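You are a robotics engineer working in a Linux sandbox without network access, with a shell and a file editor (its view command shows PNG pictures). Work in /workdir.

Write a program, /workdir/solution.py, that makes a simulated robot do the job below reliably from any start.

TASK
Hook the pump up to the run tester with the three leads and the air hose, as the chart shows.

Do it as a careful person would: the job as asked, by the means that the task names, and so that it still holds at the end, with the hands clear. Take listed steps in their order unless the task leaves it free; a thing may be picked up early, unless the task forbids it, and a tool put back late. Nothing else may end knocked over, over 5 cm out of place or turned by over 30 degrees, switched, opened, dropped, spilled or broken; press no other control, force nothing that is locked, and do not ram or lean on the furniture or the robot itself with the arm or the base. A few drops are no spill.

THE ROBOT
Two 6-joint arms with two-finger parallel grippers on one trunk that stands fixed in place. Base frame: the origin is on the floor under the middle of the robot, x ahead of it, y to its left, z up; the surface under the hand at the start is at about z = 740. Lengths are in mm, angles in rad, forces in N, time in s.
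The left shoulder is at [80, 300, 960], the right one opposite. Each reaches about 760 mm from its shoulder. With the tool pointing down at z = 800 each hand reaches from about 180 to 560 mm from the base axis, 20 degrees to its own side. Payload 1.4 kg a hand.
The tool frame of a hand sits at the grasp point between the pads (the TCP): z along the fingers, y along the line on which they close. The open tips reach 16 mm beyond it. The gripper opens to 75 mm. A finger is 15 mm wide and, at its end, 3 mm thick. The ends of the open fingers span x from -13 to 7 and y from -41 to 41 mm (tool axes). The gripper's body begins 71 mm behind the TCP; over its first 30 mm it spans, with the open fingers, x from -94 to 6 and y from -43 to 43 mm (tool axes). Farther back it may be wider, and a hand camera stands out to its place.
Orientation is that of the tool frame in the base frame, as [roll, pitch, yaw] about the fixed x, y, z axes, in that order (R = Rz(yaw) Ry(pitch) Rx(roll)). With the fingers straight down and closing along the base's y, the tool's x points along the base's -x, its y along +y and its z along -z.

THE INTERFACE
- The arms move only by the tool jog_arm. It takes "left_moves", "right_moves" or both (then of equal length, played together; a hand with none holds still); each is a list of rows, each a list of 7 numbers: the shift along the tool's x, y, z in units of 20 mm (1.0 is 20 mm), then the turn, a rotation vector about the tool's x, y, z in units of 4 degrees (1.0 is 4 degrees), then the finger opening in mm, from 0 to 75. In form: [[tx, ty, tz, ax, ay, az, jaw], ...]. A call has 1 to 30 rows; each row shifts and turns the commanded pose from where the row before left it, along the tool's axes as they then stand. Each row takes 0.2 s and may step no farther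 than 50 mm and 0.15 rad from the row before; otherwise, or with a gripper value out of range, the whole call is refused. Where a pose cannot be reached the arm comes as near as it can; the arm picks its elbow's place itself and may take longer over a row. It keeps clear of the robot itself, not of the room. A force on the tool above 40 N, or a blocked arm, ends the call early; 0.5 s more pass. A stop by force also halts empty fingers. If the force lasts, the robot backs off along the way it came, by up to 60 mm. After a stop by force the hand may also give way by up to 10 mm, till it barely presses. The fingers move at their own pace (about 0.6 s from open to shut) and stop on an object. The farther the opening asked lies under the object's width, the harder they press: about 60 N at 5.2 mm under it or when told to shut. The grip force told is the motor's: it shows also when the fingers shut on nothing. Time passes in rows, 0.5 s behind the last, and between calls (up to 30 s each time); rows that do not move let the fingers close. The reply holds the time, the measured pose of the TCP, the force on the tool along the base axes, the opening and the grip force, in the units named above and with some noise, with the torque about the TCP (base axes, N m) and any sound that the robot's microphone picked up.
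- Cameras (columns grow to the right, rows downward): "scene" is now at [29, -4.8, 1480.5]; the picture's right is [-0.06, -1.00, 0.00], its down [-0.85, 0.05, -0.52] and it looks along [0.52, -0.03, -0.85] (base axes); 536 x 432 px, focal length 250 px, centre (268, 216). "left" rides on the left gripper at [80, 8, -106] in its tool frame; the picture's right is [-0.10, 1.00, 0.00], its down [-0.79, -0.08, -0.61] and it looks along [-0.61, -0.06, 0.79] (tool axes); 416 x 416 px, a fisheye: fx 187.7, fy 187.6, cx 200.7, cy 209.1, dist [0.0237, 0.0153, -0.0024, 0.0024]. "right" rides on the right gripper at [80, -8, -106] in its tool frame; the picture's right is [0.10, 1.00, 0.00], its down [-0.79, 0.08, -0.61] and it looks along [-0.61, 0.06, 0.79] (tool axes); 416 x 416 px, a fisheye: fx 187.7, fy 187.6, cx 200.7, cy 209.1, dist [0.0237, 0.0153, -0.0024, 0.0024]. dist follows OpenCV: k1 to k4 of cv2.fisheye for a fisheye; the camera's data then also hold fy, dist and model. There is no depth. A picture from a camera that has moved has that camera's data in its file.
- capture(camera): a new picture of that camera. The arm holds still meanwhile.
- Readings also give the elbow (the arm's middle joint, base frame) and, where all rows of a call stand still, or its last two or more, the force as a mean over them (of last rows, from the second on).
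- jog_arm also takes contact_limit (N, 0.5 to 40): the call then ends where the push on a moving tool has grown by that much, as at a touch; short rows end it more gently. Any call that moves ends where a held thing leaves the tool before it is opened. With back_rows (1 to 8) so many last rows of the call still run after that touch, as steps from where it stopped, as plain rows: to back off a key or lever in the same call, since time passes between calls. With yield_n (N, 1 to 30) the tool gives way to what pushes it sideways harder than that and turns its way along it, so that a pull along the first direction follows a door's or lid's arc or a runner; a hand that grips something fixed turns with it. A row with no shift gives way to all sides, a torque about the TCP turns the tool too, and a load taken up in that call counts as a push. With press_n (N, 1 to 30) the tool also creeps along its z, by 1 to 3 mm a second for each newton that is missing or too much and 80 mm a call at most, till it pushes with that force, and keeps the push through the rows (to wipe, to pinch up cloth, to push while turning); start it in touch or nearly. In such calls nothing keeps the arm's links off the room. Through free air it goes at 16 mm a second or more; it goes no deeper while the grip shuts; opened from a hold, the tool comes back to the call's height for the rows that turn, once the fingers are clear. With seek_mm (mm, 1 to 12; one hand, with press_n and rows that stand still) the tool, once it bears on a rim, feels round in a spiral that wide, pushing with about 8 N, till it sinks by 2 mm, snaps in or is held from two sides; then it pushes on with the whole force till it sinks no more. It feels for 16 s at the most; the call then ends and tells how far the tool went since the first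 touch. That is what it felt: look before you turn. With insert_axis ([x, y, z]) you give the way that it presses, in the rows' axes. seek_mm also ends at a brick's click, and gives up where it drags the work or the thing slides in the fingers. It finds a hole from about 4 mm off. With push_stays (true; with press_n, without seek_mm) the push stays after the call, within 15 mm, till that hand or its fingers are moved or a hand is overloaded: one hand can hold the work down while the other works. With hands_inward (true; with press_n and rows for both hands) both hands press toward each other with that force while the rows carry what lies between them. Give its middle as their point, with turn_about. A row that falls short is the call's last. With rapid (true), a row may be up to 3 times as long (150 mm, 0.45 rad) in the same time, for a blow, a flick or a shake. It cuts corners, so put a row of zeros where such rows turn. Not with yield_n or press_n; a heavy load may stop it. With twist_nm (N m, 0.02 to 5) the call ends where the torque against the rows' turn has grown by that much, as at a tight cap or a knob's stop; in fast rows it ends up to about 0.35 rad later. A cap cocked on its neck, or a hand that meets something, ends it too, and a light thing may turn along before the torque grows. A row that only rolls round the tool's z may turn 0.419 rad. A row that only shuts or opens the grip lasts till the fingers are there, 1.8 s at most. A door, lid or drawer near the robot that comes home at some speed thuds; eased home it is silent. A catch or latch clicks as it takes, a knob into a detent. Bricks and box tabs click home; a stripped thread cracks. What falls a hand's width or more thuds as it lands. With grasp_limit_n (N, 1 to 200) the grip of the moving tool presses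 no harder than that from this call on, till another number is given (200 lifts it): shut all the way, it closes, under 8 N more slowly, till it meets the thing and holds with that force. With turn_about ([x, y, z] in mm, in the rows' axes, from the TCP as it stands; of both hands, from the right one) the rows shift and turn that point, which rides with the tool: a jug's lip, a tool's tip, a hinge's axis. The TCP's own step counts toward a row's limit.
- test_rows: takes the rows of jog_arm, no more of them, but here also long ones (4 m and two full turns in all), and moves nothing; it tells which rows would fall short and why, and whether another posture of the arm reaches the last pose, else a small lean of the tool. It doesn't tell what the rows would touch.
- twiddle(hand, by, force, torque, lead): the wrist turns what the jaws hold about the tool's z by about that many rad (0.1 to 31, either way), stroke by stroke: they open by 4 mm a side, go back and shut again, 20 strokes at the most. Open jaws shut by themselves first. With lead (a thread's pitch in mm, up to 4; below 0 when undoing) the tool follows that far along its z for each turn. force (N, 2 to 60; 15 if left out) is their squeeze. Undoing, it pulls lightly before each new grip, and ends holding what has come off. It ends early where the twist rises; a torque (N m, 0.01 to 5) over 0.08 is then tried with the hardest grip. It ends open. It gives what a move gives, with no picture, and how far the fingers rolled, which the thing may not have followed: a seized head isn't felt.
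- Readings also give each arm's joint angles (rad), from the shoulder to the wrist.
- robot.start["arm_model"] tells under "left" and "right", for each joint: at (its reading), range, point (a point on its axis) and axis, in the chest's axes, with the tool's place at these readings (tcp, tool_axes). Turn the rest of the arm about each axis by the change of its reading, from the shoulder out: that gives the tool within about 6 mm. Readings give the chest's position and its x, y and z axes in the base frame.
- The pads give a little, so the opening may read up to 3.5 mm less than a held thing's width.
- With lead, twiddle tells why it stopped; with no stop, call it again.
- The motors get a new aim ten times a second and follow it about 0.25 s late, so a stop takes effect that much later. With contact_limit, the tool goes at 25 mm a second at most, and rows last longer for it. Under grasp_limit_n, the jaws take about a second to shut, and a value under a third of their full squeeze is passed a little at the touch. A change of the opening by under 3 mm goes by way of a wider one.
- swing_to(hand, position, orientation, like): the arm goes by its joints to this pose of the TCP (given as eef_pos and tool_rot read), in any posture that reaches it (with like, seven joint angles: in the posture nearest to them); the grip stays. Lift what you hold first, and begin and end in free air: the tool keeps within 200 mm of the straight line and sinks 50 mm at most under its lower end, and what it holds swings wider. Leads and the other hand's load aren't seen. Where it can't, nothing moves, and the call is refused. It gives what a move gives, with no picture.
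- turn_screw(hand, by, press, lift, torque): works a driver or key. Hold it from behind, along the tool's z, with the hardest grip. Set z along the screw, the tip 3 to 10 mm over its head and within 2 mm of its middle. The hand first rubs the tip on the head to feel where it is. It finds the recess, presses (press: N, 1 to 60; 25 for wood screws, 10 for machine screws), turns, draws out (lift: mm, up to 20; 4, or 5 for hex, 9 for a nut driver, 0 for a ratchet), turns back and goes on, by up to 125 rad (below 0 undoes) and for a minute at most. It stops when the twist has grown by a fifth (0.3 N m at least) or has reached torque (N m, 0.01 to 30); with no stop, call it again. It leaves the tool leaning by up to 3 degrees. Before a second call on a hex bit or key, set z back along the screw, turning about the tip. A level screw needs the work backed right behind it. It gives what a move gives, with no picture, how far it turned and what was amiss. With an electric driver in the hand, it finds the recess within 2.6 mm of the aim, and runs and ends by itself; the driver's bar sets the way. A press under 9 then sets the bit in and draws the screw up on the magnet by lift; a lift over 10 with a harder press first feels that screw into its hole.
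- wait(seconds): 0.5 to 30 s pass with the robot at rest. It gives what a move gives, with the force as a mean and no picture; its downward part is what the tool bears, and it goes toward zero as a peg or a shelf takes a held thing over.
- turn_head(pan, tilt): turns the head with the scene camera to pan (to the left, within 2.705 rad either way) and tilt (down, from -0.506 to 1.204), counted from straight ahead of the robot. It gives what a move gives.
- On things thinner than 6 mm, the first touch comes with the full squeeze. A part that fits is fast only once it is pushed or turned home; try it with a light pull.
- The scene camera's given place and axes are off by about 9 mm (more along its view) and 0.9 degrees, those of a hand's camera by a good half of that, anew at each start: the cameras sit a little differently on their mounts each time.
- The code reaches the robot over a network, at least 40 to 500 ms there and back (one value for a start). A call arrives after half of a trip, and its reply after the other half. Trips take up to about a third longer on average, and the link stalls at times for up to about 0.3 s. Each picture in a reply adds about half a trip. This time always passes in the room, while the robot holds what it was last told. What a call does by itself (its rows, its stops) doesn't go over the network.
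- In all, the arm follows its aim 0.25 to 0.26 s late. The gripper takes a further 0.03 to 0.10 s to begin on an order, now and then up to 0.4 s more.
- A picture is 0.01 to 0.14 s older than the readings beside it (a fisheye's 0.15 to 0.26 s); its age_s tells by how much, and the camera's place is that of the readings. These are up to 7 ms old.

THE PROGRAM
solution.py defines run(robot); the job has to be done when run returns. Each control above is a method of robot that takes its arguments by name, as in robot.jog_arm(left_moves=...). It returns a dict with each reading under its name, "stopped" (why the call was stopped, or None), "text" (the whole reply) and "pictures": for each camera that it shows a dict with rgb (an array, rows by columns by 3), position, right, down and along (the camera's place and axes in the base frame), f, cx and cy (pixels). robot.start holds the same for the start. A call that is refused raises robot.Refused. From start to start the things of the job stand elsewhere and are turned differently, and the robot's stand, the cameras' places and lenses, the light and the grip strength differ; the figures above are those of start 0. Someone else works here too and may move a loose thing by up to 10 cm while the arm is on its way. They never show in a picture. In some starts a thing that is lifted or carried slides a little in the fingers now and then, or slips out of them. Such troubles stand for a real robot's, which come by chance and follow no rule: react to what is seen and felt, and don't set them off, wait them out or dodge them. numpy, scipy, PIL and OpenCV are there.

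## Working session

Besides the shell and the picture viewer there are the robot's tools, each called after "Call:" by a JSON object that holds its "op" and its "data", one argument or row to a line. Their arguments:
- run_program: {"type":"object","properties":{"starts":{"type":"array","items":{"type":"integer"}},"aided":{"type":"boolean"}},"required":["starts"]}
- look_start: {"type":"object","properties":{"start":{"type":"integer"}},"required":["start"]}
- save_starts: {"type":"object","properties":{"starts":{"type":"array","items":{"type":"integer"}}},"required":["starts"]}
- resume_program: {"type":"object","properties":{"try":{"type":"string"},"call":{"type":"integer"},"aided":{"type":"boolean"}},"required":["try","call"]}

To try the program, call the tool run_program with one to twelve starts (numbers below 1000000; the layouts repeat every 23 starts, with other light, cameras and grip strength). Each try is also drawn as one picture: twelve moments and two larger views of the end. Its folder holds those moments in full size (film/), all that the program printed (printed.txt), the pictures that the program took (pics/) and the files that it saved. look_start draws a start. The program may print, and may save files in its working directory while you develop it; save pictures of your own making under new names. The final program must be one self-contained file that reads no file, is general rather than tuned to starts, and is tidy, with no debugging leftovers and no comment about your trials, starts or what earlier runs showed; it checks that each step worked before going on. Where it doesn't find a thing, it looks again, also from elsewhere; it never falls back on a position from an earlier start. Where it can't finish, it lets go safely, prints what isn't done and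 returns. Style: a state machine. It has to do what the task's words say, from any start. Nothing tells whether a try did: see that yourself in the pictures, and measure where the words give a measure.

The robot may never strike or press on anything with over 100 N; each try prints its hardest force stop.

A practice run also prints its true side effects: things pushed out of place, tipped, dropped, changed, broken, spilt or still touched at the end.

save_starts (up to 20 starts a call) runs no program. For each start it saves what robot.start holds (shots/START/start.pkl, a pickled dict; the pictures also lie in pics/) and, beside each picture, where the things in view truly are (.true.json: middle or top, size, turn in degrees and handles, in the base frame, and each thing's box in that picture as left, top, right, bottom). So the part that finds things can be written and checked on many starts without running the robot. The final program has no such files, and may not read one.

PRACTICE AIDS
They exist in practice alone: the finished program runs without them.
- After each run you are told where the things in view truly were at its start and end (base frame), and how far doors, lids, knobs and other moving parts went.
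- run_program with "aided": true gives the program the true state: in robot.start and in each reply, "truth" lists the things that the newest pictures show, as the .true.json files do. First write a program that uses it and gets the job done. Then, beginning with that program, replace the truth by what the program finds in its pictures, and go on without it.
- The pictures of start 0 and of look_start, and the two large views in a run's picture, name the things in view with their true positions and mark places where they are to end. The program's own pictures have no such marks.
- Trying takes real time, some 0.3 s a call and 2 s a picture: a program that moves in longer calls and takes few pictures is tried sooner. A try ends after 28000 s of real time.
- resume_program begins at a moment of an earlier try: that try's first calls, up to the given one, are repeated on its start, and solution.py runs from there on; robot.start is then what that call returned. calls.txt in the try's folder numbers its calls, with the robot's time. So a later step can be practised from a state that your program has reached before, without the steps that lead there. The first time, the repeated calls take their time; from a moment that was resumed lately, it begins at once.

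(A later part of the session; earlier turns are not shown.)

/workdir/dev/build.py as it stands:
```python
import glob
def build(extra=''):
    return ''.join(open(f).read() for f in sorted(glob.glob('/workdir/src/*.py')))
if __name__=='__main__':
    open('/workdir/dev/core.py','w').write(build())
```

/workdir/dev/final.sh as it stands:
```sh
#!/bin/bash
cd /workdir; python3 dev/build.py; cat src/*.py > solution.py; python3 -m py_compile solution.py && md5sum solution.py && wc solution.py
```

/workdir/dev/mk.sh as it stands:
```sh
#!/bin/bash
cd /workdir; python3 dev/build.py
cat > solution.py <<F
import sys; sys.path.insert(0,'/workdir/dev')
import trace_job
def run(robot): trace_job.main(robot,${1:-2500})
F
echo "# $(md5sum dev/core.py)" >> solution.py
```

View /workdir/v/a.png

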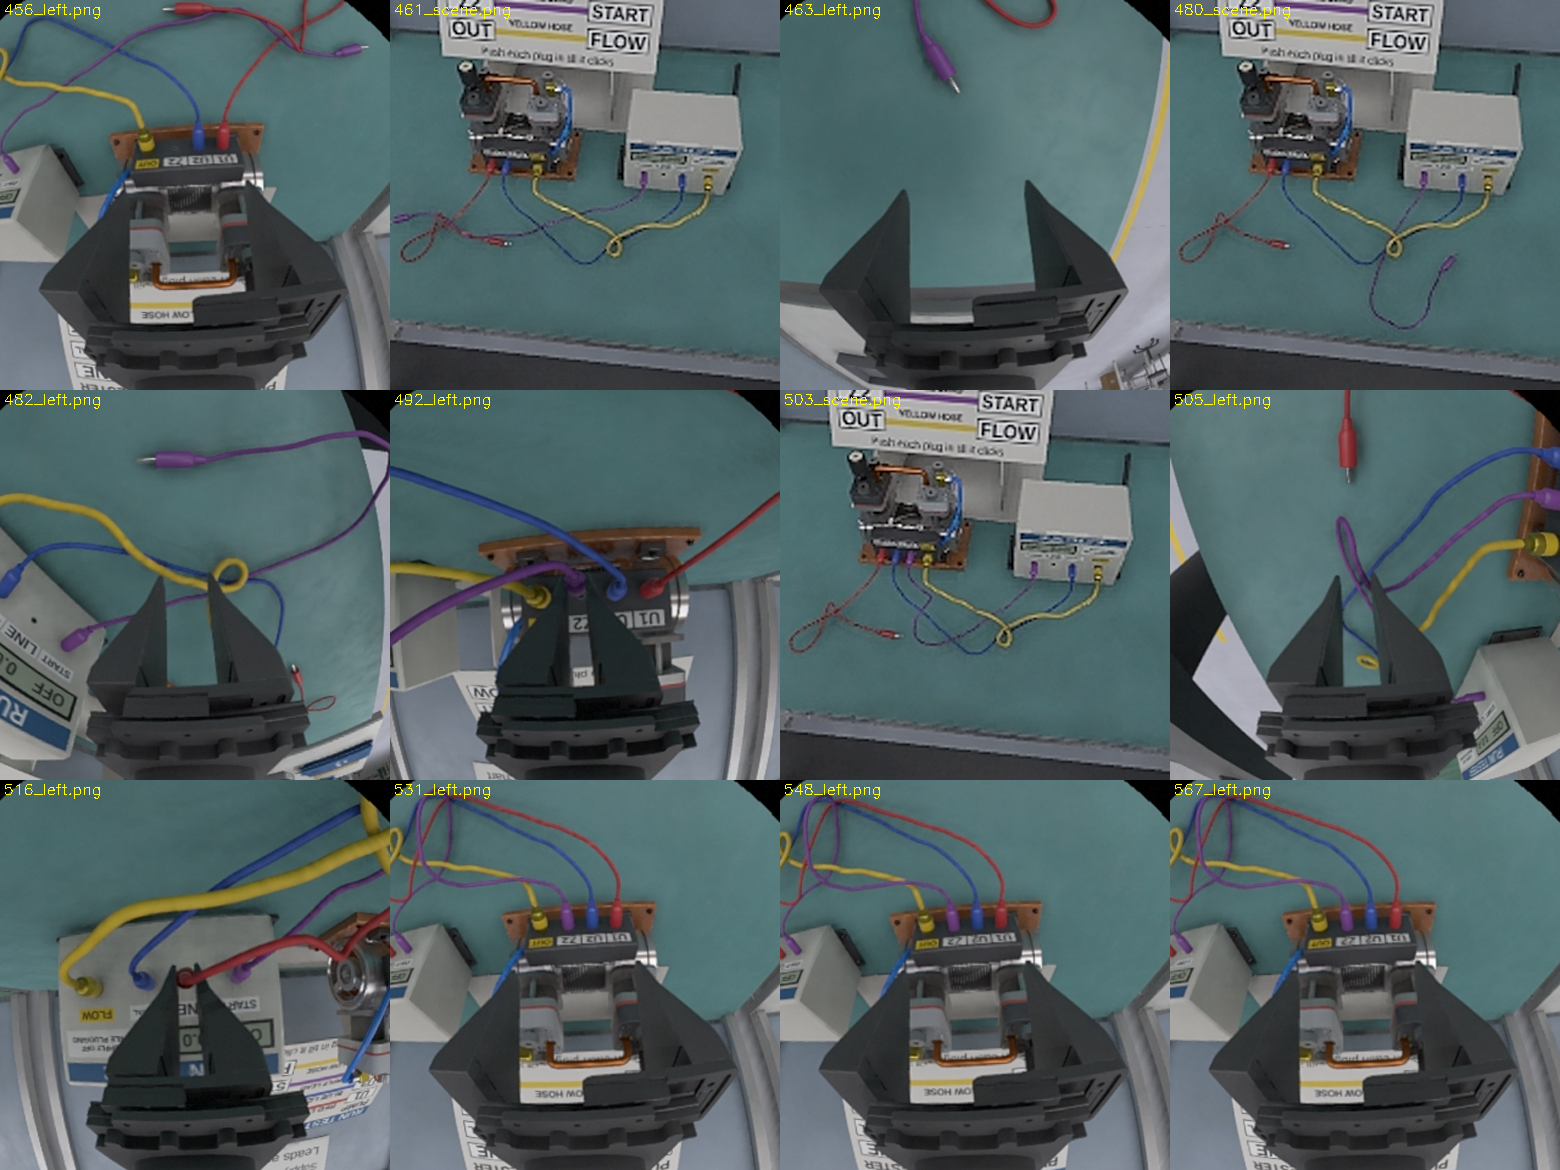

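```bash
cd /workdir && dev/mk.sh 4500
```

```text
(no output)
```

Call:
{"op": "run_program", "data": {
  "starts": [79,81,88,84,86,80,75,72,82,71,91,76],
  "aided": true
}}

```text
start 79: the program ran to its end; ended at 1439 s after 455 calls; force stops 1, the hardest at 42 N; side effects: none; picture: runs/031_start79/film.png
truly, at the start (base frame, mm): red test lead middle [415.0, 393.0, 743.0]; red plug middle [321.0, 285.0, 746.0], turned -32.0 degrees; red plug middle [359.0, 262.0, 746.0], turned -32.0 degrees; blue test lead middle [395.0, -230.0, 743.0]; blue plug middle [453.0, -100.0, 746.0], turned -28.0 degrees; blue plug middle [490.0, -123.0, 746.0], turned -34.0 degrees; purple test lead middle [479.0, 273.0, 743.0]; purple plug middle [443.0, 141.0, 746.0], turned -19.0 degrees; purple plug middle [484.0, 127.0, 746.0], turned -19.0 degrees; yellow air hose middle [371.0, -194.0, 746.0]; hose plug middle [329.0, -57.0, 747.0], turned 9.0 degrees; hose plug middle [373.0, -51.0, 747.0], turned 9.0 degrees; finished twin pump middle [587.0, 172.0, 859.0], turned -90.0 degrees
truly, at the end (base frame, mm): red test lead middle [429.0, 74.0, 798.0]; red plug middle [519.0, -104.0, 802.0], turned -91.0 degrees; red plug middle [518.0, 222.0, 802.0], turned -89.0 degrees; blue test lead middle [440.0, 54.0, 778.0]; blue plug middle [518.0, -140.0, 802.0], turned -89.0 degrees; blue plug middle [518.0, 194.0, 802.0], turned -89.0 degrees; purple test lead middle [395.0, 54.0, 770.0]; purple plug middle [519.0, -68.0, 802.0], turned 89.0 degrees; purple plug middle [519.0, 166.0, 802.0], turned -90.0 degrees; yellow air hose middle [434.0, -27.0, 786.0]; hose plug middle [519.0, -188.0, 802.0], turned -91.0 degrees; hose plug middle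 [519.0, 134.0, 802.0], turned -88.0 degrees
real 2174 t 1439 calls 455 pics 72 plugged [2, 2, 2, 2] setbacks [0, 0, 2, 1] rounds 19

start 81: the program ran to its end; ended at 3508 s after 1017 calls; force stops 0; side effects: none; picture: runs/031_start81/film.png
truly, at the start (base frame, mm): red test lead middle [455.0, 469.0, 743.0]; red plug middle [356.0, 360.0, 746.0], turned -36.0 degrees; red plug middle [397.0, 343.0, 746.0], turned -34.0 degrees; blue test lead middle [380.0, -179.0, 743.0]; blue plug middle [383.0, -36.0, 746.0], turned -10.0 degrees; blue plug middle [427.0, -44.0, 746.0], turned -10.0 degrees; purple test lead middle [552.0, 535.0, 743.0]; purple plug middle [575.0, 394.0, 746.0], turned 14.0 degrees; yellow air hose middle [546.0, -274.0, 744.0]; hose plug middle [463.0, -157.0, 747.0], turned 26.0 degrees; hose plug middle [503.0, -138.0, 747.0], turned 26.0 degrees; finished twin pump middle [587.0, 222.0, 859.0], turned -90.0 degrees
truly, at the end (base frame, mm): red test lead middle [489.0, 87.0, 798.0]; blue test lead middle [449.0, 76.0, 778.0]; purple test lead middle [487.0, 83.0, 783.0]; yellow air hose middle [408.0, -102.0, 773.0]; hose plug middle [518.0, -137.0, 801.0], turned 88.0 degrees; hose plug middle [352.0, -56.0, 748.0], turned 47.0 degrees; head gasket middle [455.0, -820.0, 758.0], turned -90.0 degrees
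real 5650 t 3507 calls 1017 pics 155 plugged [2, 2, 2, 1] setbacks [1, 0, 2, 24] rounds 53

start 88: the program ran to its end; ended at 2869 s after 868 calls; force stops 0; side effects: none; picture: runs/031_start88/film.png
truly, at the start (base frame, mm): red test lead middle [399.0, 230.0, 743.0]; red plug middle [335.0, 102.0, 746.0], turned -18.0 degrees; red plug middle [377.0, 89.0, 746.0], turned -18.0 degrees; blue test lead middle [447.0, -222.0, 743.0]; blue plug middle [348.0, -118.0, 746.0], turned 36.0 degrees; blue plug middle [384.0, -93.0, 746.0], turned 35.0 degrees; purple test lead middle [499.0, 217.0, 743.0]; purple plug middle [459.0, 79.0, 746.0], turned -7.0 degrees; purple plug middle [502.0, 74.0, 746.0], turned -7.0 degrees; yellow air hose middle [490.0, -289.0, 746.0]; hose plug middle [472.0, -147.0, 748.0], turned -7.0 degrees; hose plug middle [517.0, -148.0, 747.0], turned 0.0 degrees; finished twin pump middle [587.0, 122.0, 859.0], turned -90.0 degrees
truly, at the end (base frame, mm): red test lead middle [425.0, -7.0, 763.0]; red plug middle [517.0, 171.0, 802.0], turned 92.0 degrees; red plug middle [518.0, -154.0, 802.0], turned -93.0 degrees; blue test lead middle [448.0, -51.0, 785.0]; blue plug middle [519.0, -190.0, 802.0], turned -90.0 degrees; purple test lead middle [421.0, -9.0, 768.0]; purple plug middle [519.0, 115.0, 802.0], turned -89.0 degrees; purple plug middle [518.0, -118.0, 802.0], turned 90.0 degrees; yellow air hose middle [402.0, -91.0, 780.0]; hose plug middle [518.0, -237.0, 802.0], turned -90.0 degrees; hose plug middle [411.0, -66.0, 752.0], turned -132.0 degrees
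real 6198 t 2869 calls 868 pics 140 plugged [2, 2, 2, 1] setbacks [0, 2, 0, 24] rounds 43

start 84: the program ran to its end; ended at 1902 s after 639 calls; force stops 0; side effects: none; picture: runs/031_start84/film.png
truly, at the start (base frame, mm): red test lead middle [387.0, 350.0, 743.0]; red plug middle [305.0, 233.0, 746.0], turned -26.0 degrees; red plug middle [344.0, 214.0, 746.0], turned -26.0 degrees; blue test lead middle [400.0, -326.0, 743.0]; blue plug middle [381.0, -184.0, 746.0], turned -1.0 degrees; blue plug middle [425.0, -185.0, 746.0], turned -1.0 degrees; purple test lead middle [513.0, 420.0, 743.0]; purple plug middle [432.0, 302.0, 746.0], turned -26.0 degrees; purple plug middle [472.0, 283.0, 746.0], turned -26.0 degrees; yellow air hose middle [343.0, -172.0, 744.0]; hose plug middle [318.0, -31.0, 747.0], turned 1.0 degrees; hose plug middle [363.0, -30.0, 747.0], turned 1.0 degrees; finished twin pump middle [587.0, 222.0, 859.0], turned -90.0 degrees
truly, at the end (base frame, mm): red test lead middle [440.0, 118.0, 785.0]; red plug middle [518.0, -54.0, 802.0], turned -86.0 degrees; red plug middle [518.0, 271.0, 802.0], turned 90.0 degrees; blue test lead middle [467.0, 113.0, 792.0]; blue plug middle [519.0, 243.0, 802.0], turned 91.0 degrees; blue plug middle [518.0, -90.0, 802.0], turned -89.0 degrees; purple test lead middle [435.0, 87.0, 771.0]; purple plug middle [519.0, 215.0, 802.0], turned 92.0 degrees; purple plug middle [519.0, -18.0, 802.0], turned -91.0 degrees; yellow air hose middle [438.0, 22.0, 780.0]; hose plug middle [519.0, -137.0, 802.0], turned -91.0 degrees; hose plug middle [519.0, 183.0, 802.0], turned -87.0 degrees; head gasket middle [455.0, -820.0, 758.0], turned -90.0 degrees
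real 3364 t 1902 calls 639 pics 94 plugged [2, 2, 2, 2] setbacks [4, 1, 0, 0] rounds 27

start 86: the program ran to its end; ended at 1535 s after 493 calls; force stops 0; side effects: none; picture: runs/031_start86/film.png
truly, at the start (base frame, mm): red test lead middle [363.0, 284.0, 743.0]; red plug middle [334.0, 156.0, 746.0], turned -24.0 degrees; red plug middle [375.0, 138.0, 746.0], turned -24.0 degrees; blue test lead middle [334.0, -342.0, 743.0]; blue plug middle [310.0, -201.0, 747.0], turned 1.0 degrees; blue plug middle [361.0, -201.0, 746.0], turned -1.0 degrees; purple test lead middle [529.0, 489.0, 743.0]; purple plug middle [462.0, 362.0, 746.0], turned -19.0 degrees; purple plug middle [504.0, 348.0, 746.0], turned -19.0 degrees; yellow air hose middle [307.0, -227.0, 745.0]; hose plug middle [340.0, -89.0, 747.0], turned -21.0 degrees; hose plug middle [381.0, -105.0, 747.0], turned -22.0 degrees
truly, at the end (base frame, mm): red test lead middle [364.0, 55.0, 776.0]; red plug middle [469.0, -104.0, 802.0], turned -88.0 degrees; red plug middle [468.0, 222.0, 802.0], turned 90.0 degrees; blue test lead middle [412.0, 27.0, 790.0]; blue plug middle [469.0, 194.0, 802.0], turned 90.0 degrees; blue plug middle [468.0, -140.0, 802.0], turned -90.0 degrees; purple test lead middle [405.0, 39.0, 769.0]; purple plug middle [469.0, -68.0, 802.0], turned -90.0 degrees; purple plug middle [470.0, 166.0, 802.0], turned -88.0 degrees; yellow air hose middle [382.0, -24.0, 776.0]; hose plug middle [468.0, -187.0, 802.0], turned -91.0 degrees; hose plug middle [469.0, 133.0, 802.0], turned -87.0 degrees
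real 2539 t 1535 calls 493 pics 79 plugged [2, 2, 2, 2] setbacks [1, 3, 1, 0] rounds 22

start 80: the program ran to its end; ended at 2322 s after 700 calls; force stops 0; side effects: none; picture: runs/031_start80/film.png
truly, at the start (base frame, mm): red test lead middle [314.0, 271.0, 743.0]; red plug middle [380.0, 144.0, 746.0], turned 36.0 degrees; red plug middle [415.0, 170.0, 746.0], turned 36.0 degrees; blue test lead middle [469.0, -250.0, 743.0]; blue plug middle [434.0, -111.0, 746.0], turned 5.0 degrees; blue plug middle [478.0, -107.0, 746.0], turned 5.0 degrees; purple test lead middle [488.0, 373.0, 743.0]; purple plug middle [399.0, 261.0, 746.0], turned -30.0 degrees; purple plug middle [437.0, 239.0, 746.0], turned -29.0 degrees; yellow air hose middle [388.0, -192.0, 744.0]; hose plug middle [349.0, -54.0, 747.0], turned 7.0 degrees; hose plug middle [393.0, -49.0, 747.0], turned 7.0 degrees; finished twin pump middle [587.0, 222.0, 859.0], turned -90.0 degrees
truly, at the end (base frame, mm): red test lead middle [444.0, 95.0, 784.0]; red plug middle [518.0, 271.0, 802.0], turned 91.0 degrees; red plug middle [518.0, -54.0, 802.0], turned 90.0 degrees; blue test lead middle [441.0, 105.0, 770.0]; blue plug middle [519.0, -90.0, 802.0], turned -92.0 degrees; blue plug middle [518.0, 243.0, 802.0], turned 91.0 degrees; purple test lead middle [466.0, 64.0, 782.0]; purple plug middle [518.0, 215.0, 802.0], turned -92.0 degrees; purple plug middle [519.0, -18.0, 802.0], turned 90.0 degrees; yellow air hose middle [426.0, 21.0, 772.0]; hose plug middle [518.0, -138.0, 802.0], turned -88.0 degrees; hose plug middle [518.0, 183.0, 802.0], turned -89.0 degrees
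real 3934 t 2322 calls 700 pics 117 plugged [2, 2, 2, 2] setbacks [7, 0, 0, 0] rounds 30

start 75: the program ran to its end; ended at 1393 s after 446 calls; force stops 1, the hardest at 40 N; side effects: none; picture: runs/031_start75/film.png
truly, at the start (base frame, mm): red test lead middle [346.0, 257.0, 743.0]; red plug middle [376.0, 117.0, 746.0], turned 21.0 degrees; red plug middle [417.0, 133.0, 746.0], turned 21.0 degrees; blue test lead middle [374.0, -310.0, 743.0]; blue plug middle [304.0, -179.0, 746.0], turned 22.0 degrees; blue plug middle [344.0, -177.0, 746.0], turned 23.0 degrees; purple test lead middle [414.0, 360.0, 743.0]; purple plug middle [402.0, 217.0, 746.0], turned 4.0 degrees; purple plug middle [446.0, 220.0, 746.0], turned 4.0 degrees; yellow air hose middle [400.0, -221.0, 745.0]; hose plug middle [342.0, -92.0, 747.0], turned 15.0 degrees; hose plug middle [385.0, -78.0, 747.0], turned 15.0 degrees; finished twin pump middle [537.0, 172.0, 859.0], turned -90.0 degrees
truly, at the end (base frame, mm): red test lead middle [363.0, 56.0, 771.0]; red plug middle [469.0, -104.0, 802.0], turned 90.0 degrees; red plug middle [468.0, 222.0, 802.0], turned 91.0 degrees; blue test lead middle [370.0, 26.0, 777.0]; blue plug middle [469.0, 194.0, 802.0], turned -91.0 degrees; blue plug middle [469.0, -140.0, 802.0], turned -91.0 degrees; purple test lead middle [368.0, 54.0, 776.0]; purple plug middle [469.0, -68.0, 802.0], turned 90.0 degrees; purple plug middle [469.0, 166.0, 802.0], turned -88.0 degrees; yellow air hose middle [358.0, -23.0, 778.0]; hose plug middle [469.0, 133.0, 802.0], turned -88.0 degrees; hose plug middle [469.0, -187.0, 802.0], turned -90.0 degrees
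real 2414 t 1393 calls 446 pics 71 plugged [2, 2, 2, 2] setbacks [0, 0, 1, 0] rounds 17

start 72: the program ran to its end; ended at 1661 s after 559 calls; force stops 0; side effects: none; picture: runs/031_start72/film.png
truly, at the start (base frame, mm): red test lead middle [386.0, 404.0, 743.0]; red plug middle [388.0, 261.0, 746.0], turned 9.0 degrees; red plug middle [431.0, 268.0, 746.0], turned 9.0 degrees; blue test lead middle [397.0, -277.0, 743.0]; blue plug middle [342.0, -152.0, 746.0], turned 38.0 degrees; blue plug middle [382.0, -136.0, 746.0], turned 11.0 degrees; purple test lead middle [469.0, 252.0, 743.0]; purple plug middle [427.0, 114.0, 746.0], turned -8.0 degrees; purple plug middle [471.0, 108.0, 746.0], turned -8.0 degrees; yellow air hose middle [396.0, -328.0, 746.0]; hose plug middle [462.0, -200.0, 748.0], turned -41.0 degrees; hose plug middle [497.0, -227.0, 747.0], turned -36.0 degrees; finished twin pump middle [587.0, 122.0, 859.0], turned -90.0 degrees
truly, at the end (base frame, mm): red test lead middle [413.0, 13.0, 773.0]; red plug middle [518.0, -154.0, 802.0], turned -89.0 degrees; red plug middle [519.0, 172.0, 802.0], turned 91.0 degrees; blue test lead middle [422.0, -27.0, 774.0]; blue plug middle [517.0, -190.0, 802.0], turned -89.0 degrees; blue plug middle [519.0, 144.0, 802.0], turned -94.0 degrees; purple test lead middle [465.0, -30.0, 787.0]; purple plug middle [519.0, -118.0, 802.0], turned 90.0 degrees; purple plug middle [519.0, 116.0, 802.0], turned -89.0 degrees; yellow air hose middle [411.0, -75.0, 772.0]; hose plug middle [519.0, -238.0, 801.0], turned -96.0 degrees; hose plug middle [519.0, 83.0, 802.0], turned -92.0 degrees
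real 2726 t 1661 calls 559 pics 86 plugged [2, 2, 2, 2] setbacks [0, 3, 0, 1] rounds 23

start 82: the program ran to its end; ended at 1454 s after 566 calls; force stops 0; side effects: none; picture: runs/031_start82/film.png
truly, at the start (base frame, mm): red test lead middle [345.0, 427.0, 743.0]; red plug middle [315.0, 287.0, 746.0], turned -3.0 degrees; red plug middle [358.0, 285.0, 746.0], turned -3.0 degrees; blue test lead middle [364.0, -247.0, 743.0]; blue plug middle [376.0, -105.0, 746.0], turned -14.0 degrees; blue plug middle [418.0, -115.0, 746.0], turned -14.0 degrees; purple test lead middle [591.0, 575.0, 743.0]; purple plug middle [504.0, 462.0, 746.0], turned -29.0 degrees; purple plug middle [543.0, 441.0, 746.0], turned -28.0 degrees; yellow air hose middle [491.0, -279.0, 744.0]; hose plug middle [469.0, -138.0, 747.0], turned 0.0 degrees; hose plug middle [513.0, -138.0, 747.0], turned 0.0 degrees; finished twin pump middle [587.0, 272.0, 859.0], turned -90.0 degrees
truly, at the end (base frame, mm): red test lead middle [413.0, 158.0, 778.0]; red plug middle [519.0, -4.0, 802.0], turned 82.0 degrees; red plug middle [519.0, 321.0, 802.0], turned 91.0 degrees; blue test lead middle [414.0, 122.0, 780.0]; blue plug middle [519.0, 293.0, 802.0], turned -89.0 degrees; blue plug middle [519.0, -40.0, 802.0], turned -91.0 degrees; purple test lead middle [410.0, 151.0, 771.0]; purple plug middle [519.0, 265.0, 802.0], turned 92.0 degrees; purple plug middle [519.0, 32.0, 802.0], turned 91.0 degrees; yellow air hose middle [454.0, 78.0, 794.0]; hose plug middle [519.0, 233.0, 802.0], turned 95.0 degrees; hose plug middle [518.0, -87.0, 802.0], turned -90.0 degrees; head gasket middle [455.0, -770.0, 758.0], turned -90.0 degrees
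real 2480 t 1454 calls 566 pics 83 plugged [2, 2, 2, 2] setbacks [0, 0, 0, 2] rounds 17

start 71: the program ran to its end; ended at 980 s after 327 calls; force stops 0; side effects: none; picture: runs/031_start71/film.png
truly, at the start (base frame, mm): red test lead middle [409.0, 288.0, 743.0]; red plug middle [362.0, 153.0, 746.0], turned -10.0 degrees; red plug middle [406.0, 145.0, 746.0], turned -10.0 degrees; blue test lead middle [499.0, -249.0, 743.0]; blue plug middle [470.0, -120.0, 746.0], turned 21.0 degrees; blue plug middle [511.0, -105.0, 746.0], turned 21.0 degrees; purple test lead middle [434.0, 371.0, 744.0]; purple plug middle [430.0, 227.0, 746.0], turned 6.0 degrees; purple plug middle [475.0, 234.0, 746.0], turned 4.0 degrees; yellow air hose middle [402.0, -256.0, 744.0]; hose plug middle [349.0, -123.0, 747.0], turned 13.0 degrees; hose plug middle [392.0, -113.0, 747.0], turned 13.0 degrees; finished twin pump middle [587.0, 122.0, 859.0], turned -90.0 degrees
truly, at the end (base frame, mm): red test lead middle [444.0, 10.0, 778.0]; red plug middle [520.0, 172.0, 802.0], turned 91.0 degrees; red plug middle [519.0, -154.0, 802.0], turned -91.0 degrees; blue test lead middle [443.0, -26.0, 772.0]; blue plug middle [520.0, 144.0, 802.0], turned 90.0 degrees; blue plug middle [519.0, -190.0, 802.0], turned 91.0 degrees; purple test lead middle [452.0, -19.0, 773.0]; purple plug middle [519.0, -118.0, 802.0], turned -91.0 degrees; purple plug middle [520.0, 116.0, 802.0], turned 91.0 degrees; yellow air hose middle [430.0, -76.0, 783.0]; hose plug middle [519.0, -238.0, 802.0], turned -90.0 degrees; hose plug middle [520.0, 84.0, 802.0], turned -90.0 degrees
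real 1549 t 980 calls 327 pics 59 plugged [2, 2, 2, 2] setbacks [0, 0, 0, 0] rounds 13

start 91: the program ran to its end; ended at 2291 s after 730 calls; force stops 2, the hardest at 45 N; side effects: none; picture: runs/031_start91/film.png
truly, at the start (base frame, mm): red test lead middle [326.0, 279.0, 743.0]; red plug middle [330.0, 136.0, 746.0], turned 10.0 degrees; red plug middle [373.0, 144.0, 746.0], turned 10.0 degrees; blue test lead middle [360.0, -356.0, 743.0]; blue plug middle [302.0, -226.0, 746.0], turned 15.0 degrees; blue plug middle [345.0, -214.0, 746.0], turned 15.0 degrees; purple test lead middle [452.0, 229.0, 743.0]; purple plug middle [455.0, 86.0, 746.0], turned 10.0 degrees; purple plug middle [498.0, 93.0, 746.0], turned 10.0 degrees; yellow air hose middle [485.0, -329.0, 744.0]; hose plug middle [444.0, -192.0, 747.0], turned 8.0 degrees; hose plug middle [488.0, -186.0, 747.0], turned 8.0 degrees; finished twin pump middle [587.0, 122.0, 859.0], turned -90.0 degrees
truly, at the end (base frame, mm): red test lead middle [410.0, 10.0, 783.0]; red plug middle [518.0, -154.0, 802.0], turned -131.0 degrees; red plug middle [519.0, 171.0, 802.0], turned 92.0 degrees; blue test lead middle [486.0, 15.0, 800.0]; blue plug middle [519.0, -190.0, 802.0], turned -90.0 degrees; blue plug middle [519.0, 144.0, 802.0], turned 93.0 degrees; purple test lead middle [466.0, -7.0, 786.0]; purple plug middle [519.0, -118.0, 802.0], turned -90.0 degrees; purple plug middle [518.0, 115.0, 802.0], turned -86.0 degrees; yellow air hose middle [423.0, -78.0, 780.0]; hose plug middle [519.0, -237.0, 802.0], turned -90.0 degrees; hose plug middle [519.0, 83.0, 802.0], turned -88.0 degrees
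real 3870 t 2291 calls 730 pics 108 plugged [2, 2, 2, 2] setbacks [0, 4, 1, 0] rounds 26

start 76: the program ran to its end; ended at 1393 s after 447 calls; force stops 0; side effects: none; picture: runs/031_start76/film.png
truly, at the start (base frame, mm): red test lead middle [357.0, 352.0, 743.0]; red plug middle [308.0, 217.0, 746.0], turned -11.0 degrees; red plug middle [352.0, 209.0, 746.0], turned -11.0 degrees; blue test lead middle [222.0, -190.0, 733.0]; blue plug middle [261.0, -53.0, 746.0], turned -28.0 degrees; blue plug middle [300.0, -74.0, 746.0], turned -28.0 degrees; purple test lead middle [546.0, 463.0, 743.0]; purple plug middle [447.0, 358.0, 746.0], turned -35.0 degrees; purple plug middle [484.0, 334.0, 746.0], turned -34.0 degrees; yellow air hose middle [512.0, -223.0, 744.0]; hose plug middle [464.0, -89.0, 747.0], turned 11.0 degrees; hose plug middle [508.0, -80.0, 747.0], turned 11.0 degrees; finished twin pump middle [587.0, 222.0, 859.0], turned -90.0 degrees
truly, at the end (base frame, mm): red test lead middle [417.0, 111.0, 769.0]; red plug middle [519.0, -54.0, 802.0], turned 90.0 degrees; red plug middle [519.0, 272.0, 802.0], turned -91.0 degrees; blue test lead middle [414.0, 73.0, 784.0]; blue plug middle [519.0, 244.0, 802.0], turned -90.0 degrees; blue plug middle [519.0, -90.0, 802.0], turned -90.0 degrees; purple test lead middle [420.0, 105.0, 781.0]; purple plug middle [519.0, -18.0, 802.0], turned 91.0 degrees; purple plug middle [520.0, 216.0, 802.0], turned 90.0 degrees; yellow air hose middle [418.0, 26.0, 780.0]; hose plug middle [519.0, -138.0, 802.0], turned -90.0 degrees; hose plug middle [519.0, 184.0, 802.0], turned 91.0 degrees
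real 2140 t 1393 calls 447 pics 75 plugged [2, 2, 2, 2] setbacks [0, 0, 0, 4] rounds 21
```

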